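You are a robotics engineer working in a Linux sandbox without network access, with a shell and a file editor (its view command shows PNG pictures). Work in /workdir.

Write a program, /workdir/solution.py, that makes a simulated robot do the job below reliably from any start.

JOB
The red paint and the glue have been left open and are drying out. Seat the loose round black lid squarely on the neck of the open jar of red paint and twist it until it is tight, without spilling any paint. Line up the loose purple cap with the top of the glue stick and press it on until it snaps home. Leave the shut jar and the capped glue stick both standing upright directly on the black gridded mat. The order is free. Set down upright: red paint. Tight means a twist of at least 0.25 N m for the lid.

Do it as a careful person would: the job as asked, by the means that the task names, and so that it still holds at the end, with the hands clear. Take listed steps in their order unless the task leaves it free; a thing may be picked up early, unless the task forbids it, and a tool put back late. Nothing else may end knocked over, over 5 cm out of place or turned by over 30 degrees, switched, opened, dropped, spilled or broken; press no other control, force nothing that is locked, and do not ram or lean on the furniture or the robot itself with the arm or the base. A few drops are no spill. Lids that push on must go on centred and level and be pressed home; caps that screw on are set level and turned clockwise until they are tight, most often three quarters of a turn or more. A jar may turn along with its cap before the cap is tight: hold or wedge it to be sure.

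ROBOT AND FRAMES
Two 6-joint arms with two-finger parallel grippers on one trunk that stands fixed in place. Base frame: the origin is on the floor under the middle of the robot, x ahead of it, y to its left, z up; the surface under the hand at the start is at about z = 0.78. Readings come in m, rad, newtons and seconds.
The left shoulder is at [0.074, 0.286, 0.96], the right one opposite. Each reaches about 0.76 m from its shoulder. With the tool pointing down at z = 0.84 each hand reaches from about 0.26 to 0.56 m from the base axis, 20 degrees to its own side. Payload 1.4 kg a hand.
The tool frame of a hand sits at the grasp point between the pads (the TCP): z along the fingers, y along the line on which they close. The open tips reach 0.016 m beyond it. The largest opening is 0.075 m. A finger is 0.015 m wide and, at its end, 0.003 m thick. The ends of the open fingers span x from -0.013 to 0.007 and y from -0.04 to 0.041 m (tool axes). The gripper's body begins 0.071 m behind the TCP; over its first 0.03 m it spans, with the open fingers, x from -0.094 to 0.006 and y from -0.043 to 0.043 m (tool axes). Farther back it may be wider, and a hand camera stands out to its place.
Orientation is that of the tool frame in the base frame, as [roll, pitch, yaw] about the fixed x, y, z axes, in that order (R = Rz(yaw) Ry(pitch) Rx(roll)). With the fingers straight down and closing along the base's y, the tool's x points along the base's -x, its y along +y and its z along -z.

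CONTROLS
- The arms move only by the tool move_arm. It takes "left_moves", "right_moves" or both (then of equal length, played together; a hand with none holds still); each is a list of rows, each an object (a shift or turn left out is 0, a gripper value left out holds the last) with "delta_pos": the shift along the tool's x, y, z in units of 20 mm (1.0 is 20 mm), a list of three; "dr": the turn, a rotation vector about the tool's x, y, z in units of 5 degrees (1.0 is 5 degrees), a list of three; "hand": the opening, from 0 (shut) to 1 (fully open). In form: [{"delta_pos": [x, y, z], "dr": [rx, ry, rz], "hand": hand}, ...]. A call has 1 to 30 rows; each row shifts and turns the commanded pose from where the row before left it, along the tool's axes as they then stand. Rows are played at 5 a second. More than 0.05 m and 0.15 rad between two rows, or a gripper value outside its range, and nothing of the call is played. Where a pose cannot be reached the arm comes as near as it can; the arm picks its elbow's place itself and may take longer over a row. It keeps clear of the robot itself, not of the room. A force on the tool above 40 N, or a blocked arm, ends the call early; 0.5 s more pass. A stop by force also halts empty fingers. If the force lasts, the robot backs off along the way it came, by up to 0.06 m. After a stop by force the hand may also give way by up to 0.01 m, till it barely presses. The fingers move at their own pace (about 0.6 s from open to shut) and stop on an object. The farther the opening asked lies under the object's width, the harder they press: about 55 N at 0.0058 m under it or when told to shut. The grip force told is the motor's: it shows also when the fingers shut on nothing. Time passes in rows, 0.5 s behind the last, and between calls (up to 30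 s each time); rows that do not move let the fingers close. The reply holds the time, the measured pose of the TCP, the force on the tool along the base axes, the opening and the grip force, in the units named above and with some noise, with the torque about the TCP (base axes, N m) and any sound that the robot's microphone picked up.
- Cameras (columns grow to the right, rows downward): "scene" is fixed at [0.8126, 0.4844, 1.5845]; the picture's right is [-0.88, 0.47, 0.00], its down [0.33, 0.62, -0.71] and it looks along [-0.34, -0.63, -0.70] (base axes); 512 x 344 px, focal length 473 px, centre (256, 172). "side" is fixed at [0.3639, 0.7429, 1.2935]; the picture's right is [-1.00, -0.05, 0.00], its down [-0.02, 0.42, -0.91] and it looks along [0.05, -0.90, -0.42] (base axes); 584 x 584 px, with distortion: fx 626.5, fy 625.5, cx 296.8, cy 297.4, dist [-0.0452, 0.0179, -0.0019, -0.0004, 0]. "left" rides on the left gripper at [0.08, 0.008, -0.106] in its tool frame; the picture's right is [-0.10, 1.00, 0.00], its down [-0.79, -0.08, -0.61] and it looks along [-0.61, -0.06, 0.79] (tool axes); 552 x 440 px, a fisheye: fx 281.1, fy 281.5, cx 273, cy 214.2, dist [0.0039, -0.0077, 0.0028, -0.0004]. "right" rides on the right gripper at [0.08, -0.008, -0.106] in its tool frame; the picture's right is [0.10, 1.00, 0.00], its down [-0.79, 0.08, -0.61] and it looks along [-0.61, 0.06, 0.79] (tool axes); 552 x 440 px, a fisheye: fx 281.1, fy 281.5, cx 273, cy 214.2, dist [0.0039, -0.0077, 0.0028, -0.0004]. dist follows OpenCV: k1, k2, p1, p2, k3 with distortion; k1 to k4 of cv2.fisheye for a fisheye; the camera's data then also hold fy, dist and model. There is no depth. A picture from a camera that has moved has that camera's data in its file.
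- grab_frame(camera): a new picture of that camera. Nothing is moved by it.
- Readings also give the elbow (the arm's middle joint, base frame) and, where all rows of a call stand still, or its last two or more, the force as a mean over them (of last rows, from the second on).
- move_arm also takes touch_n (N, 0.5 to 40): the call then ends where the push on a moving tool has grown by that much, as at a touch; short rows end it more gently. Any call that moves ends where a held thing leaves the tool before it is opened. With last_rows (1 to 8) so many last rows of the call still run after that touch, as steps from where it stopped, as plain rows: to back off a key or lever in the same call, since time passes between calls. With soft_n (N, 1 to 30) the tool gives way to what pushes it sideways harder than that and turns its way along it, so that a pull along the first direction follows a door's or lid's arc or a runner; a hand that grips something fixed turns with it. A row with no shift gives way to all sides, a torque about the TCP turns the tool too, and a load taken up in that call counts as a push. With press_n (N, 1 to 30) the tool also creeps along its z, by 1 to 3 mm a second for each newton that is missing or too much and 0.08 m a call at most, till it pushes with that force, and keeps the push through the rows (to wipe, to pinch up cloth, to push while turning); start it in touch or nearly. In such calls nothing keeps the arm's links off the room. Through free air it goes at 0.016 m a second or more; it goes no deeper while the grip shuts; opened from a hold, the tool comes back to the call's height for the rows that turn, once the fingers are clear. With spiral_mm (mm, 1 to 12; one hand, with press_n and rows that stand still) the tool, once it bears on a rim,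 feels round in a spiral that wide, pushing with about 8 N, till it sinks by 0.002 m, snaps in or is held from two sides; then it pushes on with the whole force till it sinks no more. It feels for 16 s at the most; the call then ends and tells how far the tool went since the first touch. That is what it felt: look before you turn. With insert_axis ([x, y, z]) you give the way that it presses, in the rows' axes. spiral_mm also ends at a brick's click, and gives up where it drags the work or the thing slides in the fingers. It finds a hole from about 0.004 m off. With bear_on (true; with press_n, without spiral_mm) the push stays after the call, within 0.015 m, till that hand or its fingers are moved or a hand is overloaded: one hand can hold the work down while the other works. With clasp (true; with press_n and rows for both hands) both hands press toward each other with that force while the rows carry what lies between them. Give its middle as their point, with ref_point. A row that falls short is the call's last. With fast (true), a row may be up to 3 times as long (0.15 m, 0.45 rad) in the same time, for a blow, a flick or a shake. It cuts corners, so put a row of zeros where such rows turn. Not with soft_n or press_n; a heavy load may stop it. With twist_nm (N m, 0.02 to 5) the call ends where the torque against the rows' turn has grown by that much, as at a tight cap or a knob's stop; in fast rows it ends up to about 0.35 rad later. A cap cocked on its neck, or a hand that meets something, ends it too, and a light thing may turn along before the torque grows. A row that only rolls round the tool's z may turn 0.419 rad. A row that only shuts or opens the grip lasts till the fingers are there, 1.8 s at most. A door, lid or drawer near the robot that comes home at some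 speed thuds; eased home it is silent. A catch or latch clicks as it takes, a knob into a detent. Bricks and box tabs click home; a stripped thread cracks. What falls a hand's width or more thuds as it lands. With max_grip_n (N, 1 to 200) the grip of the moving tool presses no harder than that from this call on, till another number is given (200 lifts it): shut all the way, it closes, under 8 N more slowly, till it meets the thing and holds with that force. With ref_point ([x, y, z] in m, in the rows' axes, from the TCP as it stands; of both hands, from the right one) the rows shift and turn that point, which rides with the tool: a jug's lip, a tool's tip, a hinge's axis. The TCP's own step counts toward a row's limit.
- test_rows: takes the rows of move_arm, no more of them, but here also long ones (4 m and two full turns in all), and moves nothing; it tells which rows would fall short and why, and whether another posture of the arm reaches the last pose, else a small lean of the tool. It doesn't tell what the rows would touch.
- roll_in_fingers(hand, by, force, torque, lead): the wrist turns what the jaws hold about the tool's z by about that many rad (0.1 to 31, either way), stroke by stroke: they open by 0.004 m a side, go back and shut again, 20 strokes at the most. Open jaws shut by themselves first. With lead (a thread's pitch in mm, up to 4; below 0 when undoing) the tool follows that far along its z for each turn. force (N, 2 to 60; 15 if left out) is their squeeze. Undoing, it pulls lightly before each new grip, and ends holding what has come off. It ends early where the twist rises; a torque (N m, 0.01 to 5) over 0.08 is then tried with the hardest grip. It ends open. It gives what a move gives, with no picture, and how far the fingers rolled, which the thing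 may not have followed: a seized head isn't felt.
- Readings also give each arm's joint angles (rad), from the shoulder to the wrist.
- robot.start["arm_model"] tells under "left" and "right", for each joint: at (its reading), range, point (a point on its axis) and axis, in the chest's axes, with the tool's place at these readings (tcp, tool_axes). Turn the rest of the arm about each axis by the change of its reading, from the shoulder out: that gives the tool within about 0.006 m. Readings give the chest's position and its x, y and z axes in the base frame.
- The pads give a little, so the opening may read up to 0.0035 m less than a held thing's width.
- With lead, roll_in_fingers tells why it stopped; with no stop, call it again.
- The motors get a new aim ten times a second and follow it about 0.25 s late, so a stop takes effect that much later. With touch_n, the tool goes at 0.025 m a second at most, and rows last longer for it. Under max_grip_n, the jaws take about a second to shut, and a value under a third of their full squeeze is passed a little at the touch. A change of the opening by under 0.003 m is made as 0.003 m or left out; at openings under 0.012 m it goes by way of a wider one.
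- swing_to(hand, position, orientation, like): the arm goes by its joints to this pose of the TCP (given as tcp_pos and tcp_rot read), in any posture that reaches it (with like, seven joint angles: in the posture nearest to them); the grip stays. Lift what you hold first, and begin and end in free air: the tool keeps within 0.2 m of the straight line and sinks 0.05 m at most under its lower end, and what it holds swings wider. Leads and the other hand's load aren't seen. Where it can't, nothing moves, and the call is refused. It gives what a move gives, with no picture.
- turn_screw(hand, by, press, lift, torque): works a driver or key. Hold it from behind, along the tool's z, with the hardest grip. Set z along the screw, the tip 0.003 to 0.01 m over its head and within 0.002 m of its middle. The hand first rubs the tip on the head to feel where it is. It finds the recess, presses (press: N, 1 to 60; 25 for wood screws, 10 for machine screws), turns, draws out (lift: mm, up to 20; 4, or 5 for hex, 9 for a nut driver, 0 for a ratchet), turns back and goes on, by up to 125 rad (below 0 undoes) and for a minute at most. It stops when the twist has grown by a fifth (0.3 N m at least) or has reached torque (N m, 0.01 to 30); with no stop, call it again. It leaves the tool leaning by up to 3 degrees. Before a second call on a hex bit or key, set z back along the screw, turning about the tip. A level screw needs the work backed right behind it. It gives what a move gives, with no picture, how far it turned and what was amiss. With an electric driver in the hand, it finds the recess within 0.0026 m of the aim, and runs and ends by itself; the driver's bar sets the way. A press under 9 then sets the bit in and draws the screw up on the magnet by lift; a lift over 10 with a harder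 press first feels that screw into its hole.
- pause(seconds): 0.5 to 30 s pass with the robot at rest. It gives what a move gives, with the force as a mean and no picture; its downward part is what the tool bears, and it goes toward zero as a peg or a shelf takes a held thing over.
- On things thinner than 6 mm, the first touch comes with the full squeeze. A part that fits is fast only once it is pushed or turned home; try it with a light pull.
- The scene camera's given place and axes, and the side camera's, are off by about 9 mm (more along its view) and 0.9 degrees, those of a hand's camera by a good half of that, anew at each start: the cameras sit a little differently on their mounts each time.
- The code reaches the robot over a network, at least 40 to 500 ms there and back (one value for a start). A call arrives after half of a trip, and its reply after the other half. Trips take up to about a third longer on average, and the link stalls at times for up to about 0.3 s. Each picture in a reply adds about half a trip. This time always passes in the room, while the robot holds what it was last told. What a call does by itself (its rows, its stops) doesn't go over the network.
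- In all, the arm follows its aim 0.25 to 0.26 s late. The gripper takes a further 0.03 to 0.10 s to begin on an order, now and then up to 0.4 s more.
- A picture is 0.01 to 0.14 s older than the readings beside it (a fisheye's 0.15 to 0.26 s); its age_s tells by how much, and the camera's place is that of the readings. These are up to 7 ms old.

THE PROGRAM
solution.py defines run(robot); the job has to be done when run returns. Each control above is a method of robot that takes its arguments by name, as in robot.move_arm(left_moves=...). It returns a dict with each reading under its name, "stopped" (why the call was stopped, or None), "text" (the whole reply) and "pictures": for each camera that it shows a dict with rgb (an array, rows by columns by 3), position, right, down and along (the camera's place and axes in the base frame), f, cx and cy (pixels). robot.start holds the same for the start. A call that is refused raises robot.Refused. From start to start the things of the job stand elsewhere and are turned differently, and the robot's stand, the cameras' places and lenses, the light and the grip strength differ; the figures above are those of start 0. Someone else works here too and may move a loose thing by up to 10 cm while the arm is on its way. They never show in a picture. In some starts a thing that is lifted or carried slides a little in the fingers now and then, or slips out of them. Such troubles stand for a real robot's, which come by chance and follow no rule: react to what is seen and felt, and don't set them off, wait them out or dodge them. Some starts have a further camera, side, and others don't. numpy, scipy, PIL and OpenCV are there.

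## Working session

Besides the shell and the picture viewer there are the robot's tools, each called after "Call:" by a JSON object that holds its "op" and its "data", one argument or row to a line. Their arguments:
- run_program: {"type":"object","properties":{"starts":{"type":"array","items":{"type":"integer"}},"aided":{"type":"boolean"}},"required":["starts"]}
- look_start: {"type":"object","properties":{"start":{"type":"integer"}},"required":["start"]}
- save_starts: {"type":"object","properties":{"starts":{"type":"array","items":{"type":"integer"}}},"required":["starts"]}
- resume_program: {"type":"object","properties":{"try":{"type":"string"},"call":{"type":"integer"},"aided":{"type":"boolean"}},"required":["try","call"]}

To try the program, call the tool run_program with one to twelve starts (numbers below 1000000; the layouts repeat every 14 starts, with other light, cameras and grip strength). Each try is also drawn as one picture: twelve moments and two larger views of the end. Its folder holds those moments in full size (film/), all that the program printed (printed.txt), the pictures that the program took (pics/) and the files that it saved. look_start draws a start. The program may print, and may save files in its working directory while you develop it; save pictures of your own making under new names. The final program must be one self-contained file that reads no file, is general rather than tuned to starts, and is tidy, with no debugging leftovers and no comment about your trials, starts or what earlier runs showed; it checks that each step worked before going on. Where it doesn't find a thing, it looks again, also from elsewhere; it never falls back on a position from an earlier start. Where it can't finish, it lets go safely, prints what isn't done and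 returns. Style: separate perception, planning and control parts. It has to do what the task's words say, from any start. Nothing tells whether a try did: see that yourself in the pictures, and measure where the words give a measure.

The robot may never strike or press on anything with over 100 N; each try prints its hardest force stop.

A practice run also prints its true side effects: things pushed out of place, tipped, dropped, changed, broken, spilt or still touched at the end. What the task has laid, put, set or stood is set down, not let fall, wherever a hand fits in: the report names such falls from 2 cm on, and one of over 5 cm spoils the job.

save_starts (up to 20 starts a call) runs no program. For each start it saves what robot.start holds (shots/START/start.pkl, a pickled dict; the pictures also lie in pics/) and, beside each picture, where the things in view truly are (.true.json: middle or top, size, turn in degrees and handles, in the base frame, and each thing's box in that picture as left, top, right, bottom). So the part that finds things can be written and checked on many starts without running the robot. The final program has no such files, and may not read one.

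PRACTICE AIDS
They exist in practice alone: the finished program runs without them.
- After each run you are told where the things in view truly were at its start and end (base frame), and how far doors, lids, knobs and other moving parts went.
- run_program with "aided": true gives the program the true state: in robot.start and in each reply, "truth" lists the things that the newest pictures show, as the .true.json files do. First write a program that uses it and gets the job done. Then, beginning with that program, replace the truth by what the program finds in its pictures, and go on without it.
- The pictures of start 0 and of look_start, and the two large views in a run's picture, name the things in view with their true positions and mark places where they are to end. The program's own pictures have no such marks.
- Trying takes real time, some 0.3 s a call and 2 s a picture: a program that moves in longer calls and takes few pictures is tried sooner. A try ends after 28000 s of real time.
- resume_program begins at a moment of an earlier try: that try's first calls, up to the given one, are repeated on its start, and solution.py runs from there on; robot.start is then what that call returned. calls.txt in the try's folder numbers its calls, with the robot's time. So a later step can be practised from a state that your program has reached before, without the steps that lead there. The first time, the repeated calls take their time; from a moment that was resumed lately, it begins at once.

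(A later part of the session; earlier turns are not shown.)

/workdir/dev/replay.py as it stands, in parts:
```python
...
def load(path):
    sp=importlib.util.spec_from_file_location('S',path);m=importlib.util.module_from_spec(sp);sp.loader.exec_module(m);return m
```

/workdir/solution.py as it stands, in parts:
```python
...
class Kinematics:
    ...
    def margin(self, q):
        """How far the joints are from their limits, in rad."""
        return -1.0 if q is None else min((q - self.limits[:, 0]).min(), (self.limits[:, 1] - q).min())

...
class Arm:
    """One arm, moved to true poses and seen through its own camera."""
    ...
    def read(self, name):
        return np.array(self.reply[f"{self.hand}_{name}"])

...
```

Call:
{"op": "run_program", "data": {
  "starts": [67,68,69,70,71,72,73,74,75,76,77,78],
  "aided": false
}}

```text
start 67: the program ran to its end; ended at 443 s after 206 calls; force stops 0; side effects: none; picture: runs/034_start67/film.png
truly, at the start (base frame, m): brick red paint jar middle [0.41, -0.037, 0.809], turned 153.0 degrees; glass craft mat top [0.695, -0.05, 0.786], turned -90.0 degrees; glue stick middle [0.43, -0.14, 0.82], turned -38.0 degrees; glue stick cap middle [0.43, -0.2, 0.793], turned -90.0 degrees; lid middle [0.43, 0.15, 0.786], turned -90.0 degrees; brown crayon twist knob middle [0.547, -0.194, 0.794], turned to 1260.0 degrees (shut 0.0, open 1260.0); brown crayon middle [0.579, -0.154, 0.794], turned -129.0 degrees; brown crayon stick middle [0.613, -0.112, 0.794], slid to 0.028 (shut 0.0, open 0.028); wet paste panel middle [0.57, -0.375, 0.782], turned -96.0 degrees; glazed brick panel middle [0.575, 0.28, 0.782], turned -85.0 degrees; brown crayon cap middle [0.68, -0.24, 0.806], turned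 -90.0 degrees
truly, at the end (base frame, m): brick red paint jar middle [0.584, 0.119, 0.815], turned 127.0 degrees; glass craft mat top [0.695, -0.05, 0.786], turned -90.0 degrees; glue stick middle [0.585, -0.249, 0.826], turned -56.0 degrees; blank grey board middle [0.565, 0.43, 0.781], turned -93.0 degrees; glue stick cap middle [0.585, -0.249, 0.862], turned -24.0 degrees; wet paste panel middle [0.57, -0.375, 0.782], turned -96.0 degrees; paste spreader middle [0.575, 0.55, 0.784], turned -12.0 degrees; glazed brick panel middle [0.575, 0.28, 0.782], turned -85.0 degrees; brown crayon twist knob middle [0.547, -0.194, 0.794], turned to 1260.0 degrees (shut 0.0, open 1260.0); heat tool switch middle [0.645, -0.591, 0.84], slid to -0.0 (shut 0.0, open 0.014); blank grey board middle [0.655, 0.435, 0.781], turned -86.0 degrees; heat tool middle [0.649, -0.574, 0.807], turned -102.0 degrees; brown crayon middle [0.579, -0.154, 0.794], turned -129.0 degrees; backing board middle [0.67, 0.295, 0.781], turned -94.0 degrees; lid middle [0.584, 0.119, 0.842], turned -47.0 degrees; brown crayon cap middle [0.68, -0.24, 0.806], turned -90.0 degrees
truly, parts that move: brown crayon twist knob turns from 0 (shut) to 1260 (open) degrees: 1260 at the start, 1260 to 1260 on the way, 1260 at the end; brown crayon stick slides from 0 (shut) to 28 (open) mm: 28 at the start, 28 to 28 on the way, 28 at the end; heat tool switch slides from 0 (shut) to 14 (open) mm: -0 at the start, -0 to -0 on the way, -0 at the end; white crayon twist knob turns from 0 (shut) to 1260 (open) degrees: 630 at the start, 630 to 630 on the way, 630 at the end; black crayon twist knob turns from 0 (shut) to 1260 (open) degrees: 630 at the start, 630 to 630 on the way, 630 at the end
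Done: jar and glue stick are shut and stand on the mat.

start 68: the program ran to its end; ended at 433 s after 207 calls; force stops 0; side effects: none; picture: runs/034_start68/film.png
truly, at the start (base frame, m): brick red paint jar middle [0.326, 0.137, 0.809], turned 9.0 degrees; glass craft mat top [0.695, 0.0, 0.786], turned -90.0 degrees; glue stick middle [0.415, 0.014, 0.82], turned 38.0 degrees; lid middle [0.43, 0.2, 0.786], turned -90.0 degrees; glue stick cap middle [0.43, -0.15, 0.793], turned -90.0 degrees; brown crayon twist knob middle [0.547, -0.144, 0.794], turned to 1260.0 degrees (shut 0.0, open 1260.0); brown crayon middle [0.579, -0.104, 0.794], turned -129.0 degrees; glazed brick panel middle [0.575, 0.33, 0.782], turned -85.0 degrees; brown crayon stick middle [0.613, -0.062, 0.794], slid to 0.028 (shut 0.0, open 0.028)
truly, at the end (base frame, m): brick red paint jar middle [0.587, 0.067, 0.815], turned -36.0 degrees; glass craft mat top [0.695, 0.0, 0.786], turned -90.0 degrees; glue stick middle [0.566, 0.176, 0.826], turned 63.0 degrees; blank grey board middle [0.565, 0.48, 0.781], turned -93.0 degrees; glazed brick panel middle [0.575, 0.33, 0.782], turned -85.0 degrees; wet paste panel middle [0.57, -0.325, 0.782], turned -96.0 degrees; glue stick cap middle [0.566, 0.176, 0.862], turned -45.0 degrees; heat tool switch middle [0.645, -0.541, 0.84], slid to -0.0 (shut 0.0, open 0.014); paste spreader middle [0.575, 0.6, 0.784], turned -12.0 degrees; heat tool middle [0.649, -0.524, 0.807], turned -102.0 degrees; blank grey board middle [0.655, 0.485, 0.781], turned -86.0 degrees; backing board middle [0.67, 0.345, 0.781], turned -94.0 degrees; brown crayon twist knob middle [0.547, -0.144, 0.794], turned to 1260.0 degrees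 (shut 0.0, open 1260.0)
truly, parts that move: brown crayon twist knob turns from 0 (shut) to 1260 (open) degrees: 1260 at the start, 1260 to 1260 on the way, 1260 at the end; brown crayon stick slides from 0 (shut) to 28 (open) mm: 28 at the start, 28 to 28 on the way, 28 at the end; heat tool switch slides from 0 (shut) to 14 (open) mm: -0 at the start, -0 to -0 on the way, -0 at the end; white crayon twist knob turns from 0 (shut) to 1260 (open) degrees: 630 at the start, 630 to 630 on the way, 630 at the end; black crayon twist knob turns from 0 (shut) to 1260 (open) degrees: 630 at the start, 630 to 630 on the way, 630 at the end
Done: jar and glue stick are shut and stand on the mat.

start 69: the program ran to its end; ended at 401 s after 209 calls; force stops 0; side effects: none; picture: runs/034_start69/film.png
truly, at the start (base frame, m): brick red paint jar middle [0.413, -0.018, 0.809], turned 45.0 degrees; glass craft mat top [0.695, -0.05, 0.786], turned -90.0 degrees; glue stick middle [0.421, -0.136, 0.82], turned 106.0 degrees; glue stick cap middle [0.43, -0.2, 0.793], turned -90.0 degrees; lid middle [0.43, 0.15, 0.786], turned -90.0 degrees; brown crayon twist knob middle [0.547, -0.194, 0.794], turned to 1260.0 degrees (shut 0.0, open 1260.0); brown crayon middle [0.579, -0.154, 0.794], turned -129.0 degrees; brown crayon stick middle [0.613, -0.112, 0.794], slid to 0.028 (shut 0.0, open 0.028); wet paste panel middle [0.57, -0.375, 0.782], turned -96.0 degrees; glazed brick panel middle [0.575, 0.28, 0.782], turned -85.0 degrees; brown crayon cap middle [0.68, -0.24, 0.806], turned -90.0 degrees
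truly, at the end (base frame, m): brick red paint jar middle [0.589, 0.115, 0.815], turned 15.0 degrees; glass craft mat top [0.695, -0.05, 0.786], turned -90.0 degrees; glue stick middle [0.571, -0.251, 0.826], turned 87.0 degrees; glue stick cap middle [0.571, -0.251, 0.862], turned -40.0 degrees; blank grey board middle [0.565, 0.43, 0.781], turned -93.0 degrees; wet paste panel middle [0.57, -0.375, 0.782], turned -96.0 degrees; glazed brick panel middle [0.575, 0.28, 0.782], turned -85.0 degrees; heat tool switch middle [0.645, -0.591, 0.84], slid to -0.0 (shut 0.0, open 0.014); brown crayon twist knob middle [0.547, -0.194, 0.794], turned to 1260.0 degrees (shut 0.0, open 1260.0); blank grey board middle [0.655, 0.435, 0.781], turned -86.0 degrees; heat tool middle [0.649, -0.574, 0.807], turned -102.0 degrees; backing board middle [0.67, 0.295, 0.781], turned -94.0 degrees; brown crayon middle [0.579, -0.154, 0.794], turned -129.0 degrees; lid middle [0.589, 0.115, 0.842], turned -46.0 degrees; brown crayon cap middle [0.68, -0.24, 0.806], turned -90.0 degrees
truly, parts that move: brown crayon twist knob turns from 0 (shut) to 1260 (open) degrees: 1260 at the start, 1260 to 1260 on the way, 1260 at the end; brown crayon stick slides from 0 (shut) to 28 (open) mm: 28 at the start, 28 to 28 on the way, 28 at the end; heat tool switch slides from 0 (shut) to 14 (open) mm: -0 at the start, -0 to -0 on the way, -0 at the end; white crayon twist knob turns from 0 (shut) to 1260 (open) degrees: 630 at the start, 630 to 630 on the way, 630 at the end; black crayon twist knob turns from 0 (shut) to 1260 (open) degrees: 630 at the start, 630 to 630 on the way, 630 at the end
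Done: jar and glue stick are shut and stand on the mat.

start 70: the program ran to its end; ended at 403 s after 219 calls; force stops 0; side effects: none; picture: runs/034_start70/film.png
truly, at the start (base frame, m): brick red paint jar middle [0.373, -0.089, 0.809], turned 8.0 degrees; glass craft mat top [0.695, -0.1, 0.786], turned -90.0 degrees; glue stick middle [0.354, -0.172, 0.82], turned 173.0 degrees; glue stick cap middle [0.43, -0.25, 0.793], turned -90.0 degrees; lid middle [0.43, 0.1, 0.786], turned -90.0 degrees; brown crayon twist knob middle [0.547, -0.244, 0.794], turned to 1260.0 degrees (shut 0.0, open 1260.0); blank grey board middle [0.565, 0.38, 0.781], turned -93.0 degrees; glazed brick panel middle [0.575, 0.23, 0.782], turned -85.0 degrees; brown crayon middle [0.579, -0.204, 0.794], turned -129.0 degrees; brown crayon stick middle [0.613, -0.162, 0.794], slid to 0.028 (shut 0.0, open 0.028); paste spreader middle [0.575, 0.5, 0.784], turned -12.0 degrees; blank grey board middle [0.655, 0.385, 0.781], turned -86.0 degrees; backing board middle [0.67, 0.245, 0.781], turned -94.0 degrees; wet paste panel middle [0.57, -0.425, 0.782], turned -96.0 degrees
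truly, at the end (base frame, m): brick red paint jar middle [0.586, -0.081, 0.815], turned -56.0 degrees; glass craft mat top [0.695, -0.1, 0.786], turned -90.0 degrees; glue stick middle [0.569, -0.303, 0.826], turned 134.0 degrees; glue stick cap middle [0.569, -0.303, 0.862], turned -113.0 degrees; wet paste panel middle [0.57, -0.425, 0.782], turned -96.0 degrees; blank grey board middle [0.565, 0.38, 0.781], turned -93.0 degrees; paste spreader middle [0.575, 0.5, 0.784], turned -12.0 degrees; brown crayon twist knob middle [0.547, -0.244, 0.794], turned to 1260.0 degrees (shut 0.0, open 1260.0); glazed brick panel middle [0.575, 0.23, 0.782], turned -85.0 degrees; brown crayon middle [0.579, -0.204, 0.794], turned -129.0 degrees; blank grey board middle [0.655, 0.385, 0.781], turned -86.0 degrees; heat tool switch middle [0.645, -0.641, 0.84], slid to -0.0 (shut 0.0, open 0.014); brown crayon cap middle [0.68, -0.29, 0.806], turned -90.0 degrees; heat tool middle [0.649, -0.624, 0.807], turned -102.0 degrees; brown crayon stick middle [0.613, -0.162, 0.794], slid to 0.028 (shut 0.0, open 0.028); backing board middle [0.67, 0.245, 0.781], turned -94.0 degrees
truly, parts that move: brown crayon twist knob turns from 0 (shut) to 1260 (open) degrees: 1260 at the start, 1260 to 1260 on the way, 1260 at the end; brown crayon stick slides from 0 (shut) to 28 (open) mm: 28 at the start, 28 to 28 on the way, 28 at the end; heat tool switch slides from 0 (shut) to 14 (open) mm: -0 at the start, -0 to -0 on the way, -0 at the end; white crayon twist knob turns from 0 (shut) to 1260 (open) degrees: 630 at the start, 630 to 630 on the way, 630 at the end
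Done: jar and glue stick are shut and stand on the mat.

start 71: the program ran to its end; ended at 369 s after 198 calls; force stops 0; side effects: none; picture: runs/034_start71/film.png
truly, at the start (base frame, m): brick red paint jar middle [0.403, -0.006, 0.809], turned 116.0 degrees; glass craft mat top [0.645, -0.05, 0.786], turned -90.0 degrees; glue stick middle [0.426, -0.149, 0.82], turned -133.0 degrees; glue stick cap middle [0.38, -0.2, 0.793], turned -90.0 degrees; brown crayon twist knob middle [0.497, -0.194, 0.794], turned to 1260.0 degrees (shut 0.0, open 1260.0); brown crayon middle [0.529, -0.154, 0.794], turned -129.0 degrees; blank grey board middle [0.515, 0.43, 0.781], turned -93.0 degrees; brown crayon stick middle [0.563, -0.112, 0.794], slid to 0.028 (shut 0.0, open 0.028); paste spreader middle [0.525, 0.55, 0.784], turned -12.0 degrees; glazed brick panel middle [0.525, 0.28, 0.782], turned -85.0 degrees; lid middle [0.38, 0.15, 0.786], turned -90.0 degrees; wet paste panel middle [0.52, -0.375, 0.782], turned -96.0 degrees; blank grey board middle [0.605, 0.435, 0.781], turned -86.0 degrees; brown crayon cap middle [0.63, -0.24, 0.806], turned -90.0 degrees; backing board middle [0.62, 0.295, 0.781], turned -94.0 degrees; glass craft mat middle [0.645, -0.05, 0.783], turned -90.0 degrees
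truly, at the end (base frame, m): brick red paint jar middle [0.528, 0.114, 0.815], turned 79.0 degrees; glass craft mat top [0.645, -0.05, 0.786], turned -90.0 degrees; glue stick middle [0.529, -0.253, 0.826], turned -149.0 degrees; glue stick cap middle [0.529, -0.253, 0.862], turned -131.0 degrees; blank grey board middle [0.515, 0.43, 0.781], turned -93.0 degrees; wet paste panel middle [0.52, -0.375, 0.782], turned -96.0 degrees; paste spreader middle [0.525, 0.55, 0.784], turned -12.0 degrees; glazed brick panel middle [0.525, 0.28, 0.782], turned -85.0 degrees; heat tool switch middle [0.595, -0.591, 0.84], slid to -0.0 (shut 0.0, open 0.014); brown crayon twist knob middle [0.497, -0.194, 0.794], turned to 1260.0 degrees (shut 0.0, open 1260.0); blank grey board middle [0.605, 0.435, 0.781], turned -86.0 degrees; heat tool middle [0.599, -0.574, 0.807], turned -102.0 degrees; backing board middle [0.62, 0.295, 0.781], turned -94.0 degrees; brown crayon cap middle [0.63, -0.24, 0.806], turned -90.0 degrees; brown crayon middle [0.529, -0.154, 0.794], turned -129.0 degrees; lid middle [0.528, 0.114, 0.841], turned -53.0 degrees
truly, parts that move: brown crayon twist knob turns from 0 (shut) to 1260 (open) degrees: 1260 at the start, 1260 to 1260 on the way, 1260 at the end; brown crayon stick slides from 0 (shut) to 28 (open) mm: 28 at the start, 28 to 28 on the way, 28 at the end; heat tool switch slides from 0 (shut) to 14 (open) mm: -0 at the start, -0 to -0 on the way, -0 at the end; white crayon twist knob turns from 0 (shut) to 1260 (open) degrees: 630 at the start, 630 to 630 on the way, 630 at the end; press crank turns from -10 (shut) to 739 (open) degrees: 0 at the start, 0 to 0 on the way, 0 at the end
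Done: jar and glue stick are shut and stand on the mat.

start 72: the program ran to its end; ended at 512 s after 301 calls; force stops 0; side effects: none; picture: runs/034_start72/film.png
truly, at the start (base frame, m): brick red paint jar middle [0.353, 0.047, 0.809], turned -171.0 degrees; glass craft mat top [0.695, -0.05, 0.786], turned -90.0 degrees; glue stick middle [0.423, -0.16, 0.82], turned 68.0 degrees; lid middle [0.43, 0.15, 0.786], turned -90.0 degrees; glue stick cap middle [0.43, -0.2, 0.793], turned -90.0 degrees; brown crayon twist knob middle [0.547, -0.194, 0.794], turned to 1260.0 degrees (shut 0.0, open 1260.0); brown crayon middle [0.58, -0.153, 0.794], turned -129.0 degrees; brown crayon stick middle [0.613, -0.112, 0.794], slid to 0.028 (shut 0.0, open 0.028); glazed brick panel middle [0.575, 0.28, 0.782], turned -85.0 degrees
truly, at the end (base frame, m): brick red paint jar middle [0.58, 0.137, 0.815], turned 157.0 degrees; glass craft mat top [0.695, -0.05, 0.786], turned -90.0 degrees; glue stick middle [0.567, -0.254, 0.826], turned 51.0 degrees; glue stick cap middle [0.567, -0.254, 0.862], turned -174.0 degrees; blank grey board middle [0.565, 0.43, 0.781], turned -93.0 degrees; wet paste panel middle [0.57, -0.375, 0.782], turned -96.0 degrees; glazed brick panel middle [0.575, 0.28, 0.782], turned -85.0 degrees; paste spreader middle [0.575, 0.55, 0.784], turned -12.0 degrees; brown crayon twist knob middle [0.547, -0.194, 0.794], turned to 1260.0 degrees (shut 0.0, open 1260.0); heat tool switch middle [0.646, -0.591, 0.84], slid to -0.0 (shut 0.0, open 0.014); blank grey board middle [0.655, 0.435, 0.781], turned -86.0 degrees; heat tool middle [0.649, -0.574, 0.807], turned -102.0 degrees; lid middle [0.58, 0.137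, 0.841], turned -50.0 degrees; brown crayon middle [0.58, -0.153, 0.794], turned -129.0 degrees; backing board middle [0.67, 0.295, 0.781], turned -94.0 degrees; brown crayon cap middle [0.68, -0.24, 0.806], turned -90.0 degrees
truly, parts that move: brown crayon twist knob turns from 0 (shut) to 1260 (open) degrees: 1260 at the start, 1260 to 1260 on the way, 1260 at the end; brown crayon stick slides from 0 (shut) to 28 (open) mm: 28 at the start, 28 to 28 on the way, 28 at the end; heat tool switch slides from 0 (shut) to 14 (open) mm: -0 at the start, -0 to -0 on the way, -0 at the end; white crayon twist knob turns from 0 (shut) to 1260 (open) degrees: 630 at the start, 630 to 630 on the way, 630 at the end; black crayon twist knob turns from 0 (shut) to 1260 (open) degrees: 630 at the start, 630 to 630 on the way, 630 at the end
Done: jar and glue stick are shut and stand on the mat.

start 73: the program ran to its end; ended at 405 s after 205 calls; force stops 0; side effects: none; picture: runs/034_start73/film.png
truly, at the start (base frame, m): brick red paint jar middle [0.337, -0.041, 0.809], turned -170.0 degrees; glass craft mat top [0.645, -0.05, 0.786], turned -90.0 degrees; glue stick middle [0.375, -0.126, 0.82], turned 72.0 degrees; glue stick cap middle [0.38, -0.2, 0.793], turned -90.0 degrees; lid middle [0.38, 0.15, 0.786], turned -90.0 degrees; brown crayon twist knob middle [0.497, -0.194, 0.794], turned to 1260.0 degrees (shut 0.0, open 1260.0); brown crayon middle [0.529, -0.154, 0.794], turned -129.0 degrees; brown crayon stick middle [0.563, -0.112, 0.794], slid to 0.028 (shut 0.0, open 0.028); wet paste panel middle [0.52, -0.375, 0.782], turned -96.0 degrees; brown crayon cap middle [0.63, -0.24, 0.806], turned -90.0 degrees; glazed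 brick panel middle [0.525, 0.28, 0.782], turned -85.0 degrees; glass craft mat middle [0.645, -0.05, 0.783], turned -90.0 degrees; ruined brick wall panel middle [0.663, -0.095, 0.79], turned -104.0 degrees
truly, at the end (base frame, m): brick red paint jar middle [0.528, 0.124, 0.815], turned 167.0 degrees; glass craft mat top [0.645, -0.05, 0.786], turned -90.0 degrees; glue stick middle [0.537, -0.254, 0.826], turned 49.0 degrees; glue stick cap middle [0.537, -0.254, 0.862], turned -57.0 degrees; blank grey board middle [0.515, 0.43, 0.781], turned -93.0 degrees; wet paste panel middle [0.52, -0.375, 0.782], turned -96.0 degrees; paste spreader middle [0.525, 0.55, 0.784], turned -12.0 degrees; glazed brick panel middle [0.525, 0.28, 0.782], turned -85.0 degrees; heat tool switch middle [0.595, -0.591, 0.84], slid to -0.0 (shut 0.0, open 0.014); brown crayon twist knob middle [0.497, -0.194, 0.794], turned to 1260.0 degrees (shut 0.0, open 1260.0); blank grey board middle [0.605, 0.435, 0.781], turned -86.0 degrees; heat tool middle [0.599, -0.574, 0.807], turned -102.0 degrees; backing board middle [0.62, 0.295, 0.781], turned -94.0 degrees; brown crayon middle [0.529, -0.154, 0.794], turned -129.0 degrees; brown crayon cap middle [0.63, -0.24, 0.806], turned -90.0 degrees; lid middle [0.528, 0.124, 0.841], turned -49.0 degrees
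truly, parts that move: brown crayon twist knob turns from 0 (shut) to 1260 (open) degrees: 1260 at the start, 1260 to 1260 on the way, 1260 at the end; brown crayon stick slides from 0 (shut) to 28 (open) mm: 28 at the start, 28 to 28 on the way, 28 at the end; heat tool switch slides from 0 (shut) to 14 (open) mm: -0 at the start, -0 to -0 on the way, -0 at the end; white crayon twist knob turns from 0 (shut) to 1260 (open) degrees: 630 at the start, 630 to 630 on the way, 630 at the end; press crank turns from -10 (shut) to 739 (open) degrees: 0 at the start, 0 to 0 on the way, 0 at the end; black crayon twist knob turns from 0 (shut) to 1260 (open) degrees: 630 at the start, 630 to 630 on the way, 630 at the end
Done: jar and glue stick are shut and stand on the mat.

start 74: the program ran to its end; ended at 427 s after 207 calls; force stops 0; side effects: none; picture: runs/034_start74/film.png
truly, at the start (base frame, m): brick red paint jar middle [0.471, -0.02, 0.809], turned -17.0 degrees; glass craft mat top [0.695, -0.05, 0.786], turned -90.0 degrees; glue stick middle [0.382, 0.002, 0.82], turned 47.0 degrees; lid middle [0.43, 0.15, 0.786], turned -90.0 degrees; glue stick cap middle [0.43, -0.2, 0.793], turned -90.0 degrees; brown crayon twist knob middle [0.547, -0.194, 0.794], turned to 1260.0 degrees (shut 0.0, open 1260.0); brown crayon middle [0.579, -0.154, 0.794], turned -129.0 degrees; brown crayon stick middle [0.613, -0.112, 0.794], slid to 0.028 (shut 0.0, open 0.028); glazed brick panel middle [0.575, 0.28, 0.782], turned -85.0 degrees
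truly, at the end (base frame, m): brick red paint jar middle [0.582, -0.035, 0.815], turned -81.0 degrees; glass craft mat top [0.695, -0.05, 0.786], turned -90.0 degrees; glue stick middle [0.563, 0.154, 0.826], turned 73.0 degrees; blank grey board middle [0.565, 0.43, 0.781], turned -93.0 degrees; wet paste panel middle [0.57, -0.375, 0.782], turned -96.0 degrees; paste spreader middle [0.575, 0.55, 0.784], turned -12.0 degrees; glazed brick panel middle [0.575, 0.28, 0.782], turned -85.0 degrees; glue stick cap middle [0.563, 0.154, 0.862], turned -33.0 degrees; heat tool switch middle [0.645, -0.591, 0.84], slid to -0.0 (shut 0.0, open 0.014); brown crayon twist knob middle [0.547, -0.194, 0.794], turned to 1260.0 degrees (shut 0.0, open 1260.0); blank grey board middle [0.655, 0.435, 0.781], turned -86.0 degrees; heat tool middle [0.649, -0.574, 0.807], turned -102.0 degrees; backing board middle [0.67, 0.295, 0.781], turned -94.0 degrees; brown crayon middle [0.579, -0.154, 0.794], turned -129.0 degrees; brown crayon cap middle [0.68, -0.24, 0.806], turned -90.0 degrees
truly, parts that move: brown crayon twist knob turns from 0 (shut) to 1260 (open) degrees: 1260 at the start, 1260 to 1260 on the way, 1260 at the end; brown crayon stick slides from 0 (shut) to 28 (open) mm: 28 at the start, 28 to 28 on the way, 28 at the end; heat tool switch slides from 0 (shut) to 14 (open) mm: -0 at the start, -0 to -0 on the way, -0 at the end; white crayon twist knob turns from 0 (shut) to 1260 (open) degrees: 630 at the start, 630 to 630 on the way, 630 at the end; black crayon twist knob turns from 0 (shut) to 1260 (open) degrees: 630 at the start, 630 to 630 on the way, 630 at the end
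Done: jar and glue stick are shut and stand on the mat.

start 75: the program ran to its end; ended at 379 s after 208 calls; force stops 0; side effects: none; picture: runs/034_start75/film.png
truly, at the start (base frame, m): brick red paint jar middle [0.426, 0.023, 0.809], turned -143.0 degrees; glass craft mat top [0.695, -0.1, 0.786], turned -90.0 degrees; glue stick middle [0.364, -0.158, 0.82], turned -145.0 degrees; glue stick cap middle [0.43, -0.25, 0.793], turned -90.0 degrees; brown crayon twist knob middle [0.547, -0.244, 0.794], turned to 1260.0 degrees (shut 0.0, open 1260.0); blank grey board middle [0.565, 0.38, 0.781], turned -93.0 degrees; brown crayon middle [0.579, -0.204, 0.794], turned -129.0 degrees; paste spreader middle [0.575, 0.5, 0.784], turned -12.0 degrees; lid middle [0.43, 0.1, 0.786], turned -90.0 degrees; brown crayon stick middle [0.613, -0.162, 0.794], slid to 0.028 (shut 0.0, open 0.028); glazed brick panel middle [0.575, 0.23, 0.782], turned -85.0 degrees; blank grey board middle [0.655, 0.385, 0.781], turned -86.0 degrees; wet paste panel middle [0.57, -0.425, 0.782], turned -96.0 degrees
truly, at the end (base frame, m): brick red paint jar middle [0.585, 0.087, 0.815], turned 178.0 degrees; glass craft mat top [0.695, -0.1, 0.786], turned -90.0 degrees; glue stick middle [0.563, -0.3, 0.826], turned -170.0 degrees; glue stick cap middle [0.563, -0.3, 0.862], turned -97.0 degrees; wet paste panel middle [0.57, -0.425, 0.782], turned -96.0 degrees; blank grey board middle [0.565, 0.38, 0.781], turned -93.0 degrees; brown crayon twist knob middle [0.547, -0.244, 0.794], turned to 1260.0 degrees (shut 0.0, open 1260.0); glazed brick panel middle [0.575, 0.23, 0.782], turned -85.0 degrees; brown crayon middle [0.579, -0.204, 0.794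], turned -129.0 degrees; blank grey board middle [0.655, 0.385, 0.781], turned -86.0 degrees; brown crayon cap middle [0.68, -0.29, 0.806], turned -90.0 degrees; heat tool switch middle [0.645, -0.641, 0.84], slid to -0.0 (shut 0.0, open 0.014); heat tool middle [0.649, -0.624, 0.807], turned -102.0 degrees; brown crayon stick middle [0.613, -0.162, 0.794], slid to 0.028 (shut 0.0, open 0.028); backing board middle [0.67, 0.245, 0.781], turned -94.0 degrees; press crank middle [0.765, 0.557, 0.92], turned to 0.0 degrees (shut -10.0, open 739.0)
truly, parts that move: brown crayon twist knob turns from 0 (shut) to 1260 (open) degrees: 1260 at the start, 1260 to 1260 on the way, 1260 at the end; brown crayon stick slides from 0 (shut) to 28 (open) mm: 28 at the start, 28 to 28 on the way, 28 at the end; heat tool switch slides from 0 (shut) to 14 (open) mm: -0 at the start, -0 to -0 on the way, -0 at the end; white crayon twist knob turns from 0 (shut) to 1260 (open) degrees: 630 at the start, 630 to 630 on the way, 630 at the end; black crayon twist knob turns from 0 (shut) to 1260 (open) degrees: 630 at the start, 630 to 630 on the way, 630 at the end; press crank turns from -10 (shut) to 739 (open) degrees: 0 at the start, 0 to 0 on the way, 0 at the end
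Done: jar and glue stick are shut and stand on the mat.

start 76: the program ran to its end; ended at 381 s after 205 calls; force stops 0; side effects: none; picture: runs/034_start76/film.png
truly, at the start (base frame, m): brick red paint jar middle [0.412, 0.118, 0.809], turned -66.0 degrees; glass craft mat top [0.745, 0.0, 0.786], turned -90.0 degrees; glue stick middle [0.451, 0.011, 0.82], turned 53.0 degrees; lid middle [0.48, 0.2, 0.786], turned -90.0 degrees; glue stick cap middle [0.48, -0.15, 0.793], turned -90.0 degrees; brown crayon twist knob middle [0.597, -0.144, 0.794], turned to 1260.0 degrees (shut 0.0, open 1260.0); brown crayon middle [0.63, -0.103, 0.794], turned -129.0 degrees; glazed brick panel middle [0.625, 0.33, 0.782], turned -85.0 degrees
truly, at the end (base frame, m): brick red paint jar middle [0.639, 0.047, 0.815], turned -116.0 degrees; glass craft mat top [0.745, 0.0, 0.786], turned -90.0 degrees; glue stick middle [0.613, 0.16, 0.826], turned 75.0 degrees; blank grey board middle [0.615, 0.48, 0.781], turned -93.0 degrees; glazed brick panel middle [0.625, 0.33, 0.782], turned -85.0 degrees; wet paste panel middle [0.62, -0.325, 0.782], turned -96.0 degrees; glue stick cap middle [0.613, 0.16, 0.862], turned -49.0 degrees; heat tool switch middle [0.696, -0.541, 0.84], slid to -0.0 (shut 0.0, open 0.014); paste spreader middle [0.625, 0.6, 0.784], turned -12.0 degrees; heat tool middle [0.699, -0.524, 0.807], turned -102.0 degrees; blank grey board middle [0.705, 0.485, 0.781], turned -86.0 degrees; brown crayon twist knob middle [0.597, -0.144, 0.794], turned to 1260.0 degrees (shut 0.0, open 1260.0)
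truly, parts that move: brown crayon twist knob turns from 0 (shut) to 1260 (open) degrees: 1260 at the start, 1260 to 1260 on the way, 1260 at the end; heat tool switch slides from 0 (shut) to 14 (open) mm: -0 at the start, -0 to -0 on the way, -0 at the end; brown crayon stick slides from 0 (shut) to 28 (open) mm: 28 at the start, 28 to 28 on the way, 28 at the end; white crayon twist knob turns from 0 (shut) to 1260 (open) degrees: 630 at the start, 630 to 630 on the way, 630 at the end; black crayon twist knob turns from 0 (shut) to 1260 (open) degrees: 630 at the start, 630 to 630 on the way, 630 at the end
Done: jar and glue stick are shut and stand on the mat.

start 77: the program ran to its end; ended at 0 s after 0 calls; force stops 0; side effects: none; picture: runs/034_start77/film.png
truly, at the start (base frame, m): brick red paint jar middle [0.329, -0.081, 0.809], turned 20.0 degrees; glass craft mat top [0.645, -0.1, 0.786], turned -90.0 degrees; glue stick middle [0.406, -0.114, 0.82], turned 60.0 degrees; glue stick cap middle [0.38, -0.25, 0.793], turned -90.0 degrees; lid middle [0.38, 0.1, 0.786], turned -90.0 degrees; brown crayon twist knob middle [0.497, -0.244, 0.794], turned to 1260.0 degrees (shut 0.0, open 1260.0); brown crayon middle [0.529, -0.204, 0.794], turned -129.0 degrees; brown crayon stick middle [0.563, -0.162, 0.794], slid to 0.028 (shut 0.0, open 0.028); glazed brick panel middle [0.525, 0.23, 0.782], turned -85.0 degrees; brown crayon cap middle [0.63, -0.29, 0.806], turned -90.0 degrees; wet paste panel middle [0.52, -0.425, 0.782], turned -96.0 degrees; glass craft mat middle [0.645, -0.1, 0.783], turned -90.0 degrees; ruined brick wall panel middle [0.663, -0.145, 0.79], turned -104.0 degrees
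truly, at the end (base frame, m): brick red paint jar middle [0.329, -0.081, 0.809], turned 20.0 degrees; glass craft mat top [0.645, -0.1, 0.786], turned -90.0 degrees; glue stick middle [0.406, -0.114, 0.82], turned 60.0 degrees; glue stick cap middle [0.38, -0.25, 0.793], turned -90.0 degrees; lid middle [0.38, 0.1, 0.786], turned -90.0 degrees; brown crayon twist knob middle [0.497, -0.244, 0.794], turned to 1260.0 degrees (shut 0.0, open 1260.0); brown crayon middle [0.529, -0.204, 0.794], turned -129.0 degrees; brown crayon stick middle [0.563, -0.162, 0.794], slid to 0.028 (shut 0.0, open 0.028); glazed brick panel middle [0.525, 0.23, 0.782], turned -85.0 degrees; brown crayon cap middle [0.63, -0.29, 0.806], turned -90.0 degrees; wet paste panel middle [0.52, -0.425, 0.782], turned -96.0 degrees; glass craft mat middle [0.645, -0.1, 0.783], turned -90.0 degrees; ruined brick wall panel middle [0.663, -0.145, 0.79], turned -104.0 degrees
truly, parts that move: brown crayon twist knob turns from 0 (shut) to 1260 (open) degrees: 1260 at the start, 1260 to 1260 on the way, 1260 at the end; brown crayon stick slides from 0 (shut) to 28 (open) mm: 28 at the start, 28 to 28 on the way, 28 at the end
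Not done: the whole job, as the left arm cannot reach that far.

start 78: the program ran to its end; ended at 373 s after 198 calls; force stops 0; side effects: none; picture: runs/034_start78/film.png
truly, at the start (base frame, m): brick red paint jar middle [0.357, 0.055, 0.809], turned -69.0 degrees; glass craft mat top [0.695, -0.05, 0.786], turned -90.0 degrees; glue stick middle [0.349, -0.133, 0.82], turned -13.0 degrees; glue stick cap middle [0.43, -0.2, 0.793], turned -90.0 degrees; lid middle [0.43, 0.15, 0.786], turned -90.0 degrees; brown crayon twist knob middle [0.547, -0.194, 0.794], turned to 1260.0 degrees (shut 0.0, open 1260.0); brown crayon middle [0.579, -0.154, 0.794], turned -129.0 degrees; brown crayon stick middle [0.613, -0.112, 0.794], slid to 0.028 (shut 0.0, open 0.028); wet paste panel middle [0.57, -0.375, 0.782], turned -96.0 degrees; glazed brick panel middle [0.575, 0.28, 0.782], turned -85.0 degrees; brown crayon cap middle [0.68, -0.24, 0.806], turned -90.0 degrees
truly, at the end (base frame, m): brick red paint jar middle [0.583, 0.136, 0.815], turned -100.0 degrees; glass craft mat top [0.695, -0.05, 0.786], turned -90.0 degrees; glue stick middle [0.563, -0.254, 0.826], turned -37.0 degrees; glue stick cap middle [0.563, -0.254, 0.862], turned -100.0 degrees; blank grey board middle [0.565, 0.43, 0.781], turned -93.0 degrees; wet paste panel middle [0.57, -0.375, 0.782], turned -96.0 degrees; paste spreader middle [0.575, 0.55, 0.784], turned -12.0 degrees; glazed brick panel middle [0.575, 0.28, 0.782], turned -85.0 degrees; brown crayon twist knob middle [0.547, -0.194, 0.794], turned to 1260.0 degrees (shut 0.0, open 1260.0); heat tool switch middle [0.645, -0.591, 0.84], slid to -0.0 (shut 0.0, open 0.014); blank grey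 board middle [0.655, 0.435, 0.781], turned -86.0 degrees; heat tool middle [0.649, -0.574, 0.807], turned -102.0 degrees; lid middle [0.583, 0.136, 0.841], turned -48.0 degrees; backing board middle [0.67, 0.295, 0.781], turned -94.0 degrees; brown crayon middle [0.579, -0.154, 0.794], turned -129.0 degrees; brown crayon cap middle [0.68, -0.24, 0.806], turned -90.0 degrees
truly, parts that move: brown crayon twist knob turns from 0 (shut) to 1260 (open) degrees: 1260 at the start, 1260 to 1260 on the way, 1260 at the end; brown crayon stick slides from 0 (shut) to 28 (open) mm: 28 at the start, 28 to 28 on the way, 28 at the end; heat tool switch slides from 0 (shut) to 14 (open) mm: -0 at the start, -0 to -0 on the way, -0 at the end; white crayon twist knob turns from 0 (shut) to 1260 (open) degrees: 630 at the start, 630 to 630 on the way, 630 at the end; black crayon twist knob turns from 0 (shut) to 1260 (open) degrees: 630 at the start, 630 to 630 on the way, 630 at the end
Done: jar and glue stick are shut and stand on the mat.
```

Call:
{"op": "save_starts", "data": {
  "starts": [77]
}}

```text
shots/77: start.pkl, pics/000_scene.true.json, pics/000_right.true.json, pics/000_left.true.json, pics/000_side.true.json
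```

```bash
cd /workdir && ls shots | tr '\n' ' '; cat > dev/startq.py <<'E'
import sys,pickle,glob,numpy as np;sys.path.insert(0,'/workdir')
import solution as S
np.set_printoptions(precision=3,suppress=True,linewidth=200)
class R: pass
for s in sys.argv[1:]:
    r=R();r.start=pickle.load(open('/workdir/shots/%s/start.pkl'%s,'rb'))
    for h in ('left','right'):
        a=S.Arm(r,h);print(s,h,'read',a.read('joint angles'),'ik',a.q,'margin %.3f'%a.kinematics.margin(a.q),a.read('tcp_pos'),a.read('tcp_rot'))
print(a.kinematics.limits.T)
E
python3 dev/startq.py 77
```

```text
0 1 10 11 12 13 14 15 16 17 18 19 2 3 4 5 6 7 77 8 9 77 left read [0.805 0.384 0.    1.225 1.541 1.564 0.803] ik [0.806 0.384 1.227 1.54  1.566 0.803] margin -0.005 [0.267 0.037 1.015] [ 3.138 -0.01   3.138]
77 right read [0.445 0.115 0.    1.562 1.468 1.564 0.443] ik [0.445 0.116 1.562 1.468 1.563 0.444] margin 0.068 [ 0.286 -0.17   1.016] [ 3.136 -0.007 -3.14 ]
[[-2.583 -1.536  0.035 -1.536  0.035 -2.059]
 [ 3.019  2.059  3.054  1.536  3.107  2.059]]
```

Call:
{"op": "save_starts", "data": {
  "starts": [1000,1001,1002,1003,1004,1005,1006,1007,1008,1009,1010,1011,1012,1013,1014,1015,1016,1017,1018,1019]
}}

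```text
shots/1000: start.pkl, pics/000_scene.true.json, pics/000_right.true.json, pics/000_left.true.json, pics/000_side.true.json
shots/1001: start.pkl, pics/000_scene.true.json, pics/000_right.true.json, pics/000_left.true.json, pics/000_side.true.json
shots/1002: start.pkl, pics/000_scene.true.json, pics/000_right.true.json, pics/000_left.true.json, pics/000_side.true.json
shots/1003: start.pkl, pics/000_scene.true.json, pics/000_right.true.json, pics/000_left.true.json, pics/000_side.true.json
shots/1004: start.pkl, pics/000_scene.true.json, pics/000_right.true.json, pics/000_left.true.json, pics/000_side.true.json
shots/1005: start.pkl, pics/000_scene.true.json, pics/000_right.true.json, pics/000_left.true.json, pics/000_side.true.json
shots/1006: start.pkl, pics/000_scene.true.json, pics/000_right.true.json, pics/000_left.true.json, pics/000_side.true.json
shots/1007: start.pkl, pics/000_scene.true.json, pics/000_right.true.json, pics/000_left.true.json, pics/000_side.true.json
shots/1008: start.pkl, pics/000_scene.true.json, pics/000_right.true.json, pics/000_left.true.json, pics/000_side.true.json
shots/1009: start.pkl, pics/000_scene.true.json, pics/000_right.true.json, pics/000_left.true.json, pics/000_side.true.json
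shots/1010: start.pkl, pics/000_scene.true.json, pics/000_right.true.json, pics/000_left.true.json, pics/000_side.true.json
shots/1011: start.pkl, pics/000_scene.true.json, pics/000_right.true.json, pics/000_left.true.json, pics/000_side.true.json
shots/1012: start.pkl, pics/000_scene.true.json, pics/000_right.true.json, pics/000_left.true.json, pics/000_side.true.json
shots/1013: start.pkl, pics/000_scene.true.json, pics/000_right.true.json, pics/000_left.true.json, pics/000_side.true.json
shots/1014: start.pkl, pics/000_scene.true.json, pics/000_right.true.json, pics/000_left.true.json, pics/000_side.true.json
shots/1015: start.pkl, pics/000_scene.true.json, pics/000_right.true.json, pics/000_left.true.json, pics/000_side.true.json
shots/1016: start.pkl, pics/000_scene.true.json, pics/000_right.true.json, pics/000_left.true.json, pics/000_side.true.json
shots/1017: start.pkl, pics/000_scene.true.json, pics/000_right.true.json, pics/000_left.true.json, pics/000_side.true.json
shots/1018: start.pkl, pics/000_scene.true.json, pics/000_right.true.json, pics/000_left.true.json, pics/000_side.true.json
shots/1019: start.pkl, pics/000_scene.true.json, pics/000_right.true.json, pics/000_left.true.json, pics/000_side.true.json
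```

Call:
{"op": "save_starts", "data": {
  "starts": [1020,1021,1022,1023,1024,1025,1026,1027,1028,1029,1030,1031,1032,1033,1034,1035,1036,1037,1038,1039]
}}

```text
shots/1020: start.pkl, pics/000_scene.true.json, pics/000_right.true.json, pics/000_left.true.json, pics/000_side.true.json
shots/1021: start.pkl, pics/000_scene.true.json, pics/000_right.true.json, pics/000_left.true.json, pics/000_side.true.json
shots/1022: start.pkl, pics/000_scene.true.json, pics/000_right.true.json, pics/000_left.true.json, pics/000_side.true.json
shots/1023: start.pkl, pics/000_scene.true.json, pics/000_right.true.json, pics/000_left.true.json, pics/000_side.true.json
shots/1024: start.pkl, pics/000_scene.true.json, pics/000_right.true.json, pics/000_left.true.json, pics/000_side.true.json
shots/1025: start.pkl, pics/000_scene.true.json, pics/000_right.true.json, pics/000_left.true.json, pics/000_side.true.json
shots/1026: start.pkl, pics/000_scene.true.json, pics/000_right.true.json, pics/000_left.true.json, pics/000_side.true.json
shots/1027: start.pkl, pics/000_scene.true.json, pics/000_right.true.json, pics/000_left.true.json, pics/000_side.true.json
shots/1028: start.pkl, pics/000_scene.true.json, pics/000_right.true.json, pics/000_left.true.json, pics/000_side.true.json
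shots/1029: start.pkl, pics/000_scene.true.json, pics/000_right.true.json, pics/000_left.true.json, pics/000_side.true.json
shots/1030: start.pkl, pics/000_scene.true.json, pics/000_right.true.json, pics/000_left.true.json, pics/000_side.true.json
shots/1031: start.pkl, pics/000_scene.true.json, pics/000_right.true.json, pics/000_left.true.json, pics/000_side.true.json
shots/1032: start.pkl, pics/000_scene.true.json, pics/000_right.true.json, pics/000_left.true.json, pics/000_side.true.json
shots/1033: start.pkl, pics/000_scene.true.json, pics/000_right.true.json, pics/000_left.true.json, pics/000_side.true.json
shots/1034: start.pkl, pics/000_scene.true.json, pics/000_right.true.json, pics/000_left.true.json, pics/000_side.true.json
shots/1035: start.pkl, pics/000_scene.true.json, pics/000_right.true.json, pics/000_left.true.json, pics/000_side.true.json
shots/1036: start.pkl, pics/000_scene.true.json, pics/000_right.true.json, pics/000_left.true.json, pics/000_side.true.json
shots/1037: start.pkl, pics/000_scene.true.json, pics/000_right.true.json, pics/000_left.true.json, pics/000_side.true.json
shots/1038: start.pkl, pics/000_scene.true.json, pics/000_right.true.json, pics/000_left.true.json, pics/000_side.true.json
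shots/1039: start.pkl, pics/000_scene.true.json, pics/000_right.true.json, pics/000_left.true.json, pics/000_side.true.json
```

Call:
{"op": "save_starts", "data": {
  "starts": [1040,1041,1042,1043,1044,1045,1046,1047,1048,1049,1050,1051,1052,1053,1054,1055,1056,1057,1058,1059]
}}

```text
shots/1040: start.pkl, pics/000_scene.true.json, pics/000_right.true.json, pics/000_left.true.json, pics/000_side.true.json
shots/1041: start.pkl, pics/000_scene.true.json, pics/000_right.true.json, pics/000_left.true.json, pics/000_side.true.json
shots/1042: start.pkl, pics/000_scene.true.json, pics/000_right.true.json, pics/000_left.true.json, pics/000_side.true.json
shots/1043: start.pkl, pics/000_scene.true.json, pics/000_right.true.json, pics/000_left.true.json, pics/000_side.true.json
shots/1044: start.pkl, pics/000_scene.true.json, pics/000_right.true.json, pics/000_left.true.json, pics/000_side.true.json
shots/1045: start.pkl, pics/000_scene.true.json, pics/000_right.true.json, pics/000_left.true.json, pics/000_side.true.json
shots/1046: start.pkl, pics/000_scene.true.json, pics/000_right.true.json, pics/000_left.true.json, pics/000_side.true.json
shots/1047: start.pkl, pics/000_scene.true.json, pics/000_right.true.json, pics/000_left.true.json, pics/000_side.true.json
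shots/1048: start.pkl, pics/000_scene.true.json, pics/000_right.true.json, pics/000_left.true.json, pics/000_side.true.json
shots/1049: start.pkl, pics/000_scene.true.json, pics/000_right.true.json, pics/000_left.true.json, pics/000_side.true.json
shots/1050: start.pkl, pics/000_scene.true.json, pics/000_right.true.json, pics/000_left.true.json, pics/000_side.true.json
shots/1051: start.pkl, pics/000_scene.true.json, pics/000_right.true.json, pics/000_left.true.json, pics/000_side.true.json
shots/1052: start.pkl, pics/000_scene.true.json, pics/000_right.true.json, pics/000_left.true.json, pics/000_side.true.json
shots/1053: start.pkl, pics/000_scene.true.json, pics/000_right.true.json, pics/000_left.true.json, pics/000_side.true.json
shots/1054: start.pkl, pics/000_scene.true.json, pics/000_right.true.json, pics/000_left.true.json, pics/000_side.true.json
shots/1055: start.pkl, pics/000_scene.true.json, pics/000_right.true.json, pics/000_left.true.json, pics/000_side.true.json
shots/1056: start.pkl, pics/000_scene.true.json, pics/000_right.true.json, pics/000_left.true.json, pics/000_side.true.json
shots/1057: start.pkl, pics/000_scene.true.json, pics/000_right.true.json, pics/000_left.true.json, pics/000_side.true.json
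shots/1058: start.pkl, pics/000_scene.true.json, pics/000_right.true.json, pics/000_left.true.json, pics/000_side.true.json
shots/1059: start.pkl, pics/000_scene.true.json, pics/000_right.true.json, pics/000_left.true.json, pics/000_side.true.json
```

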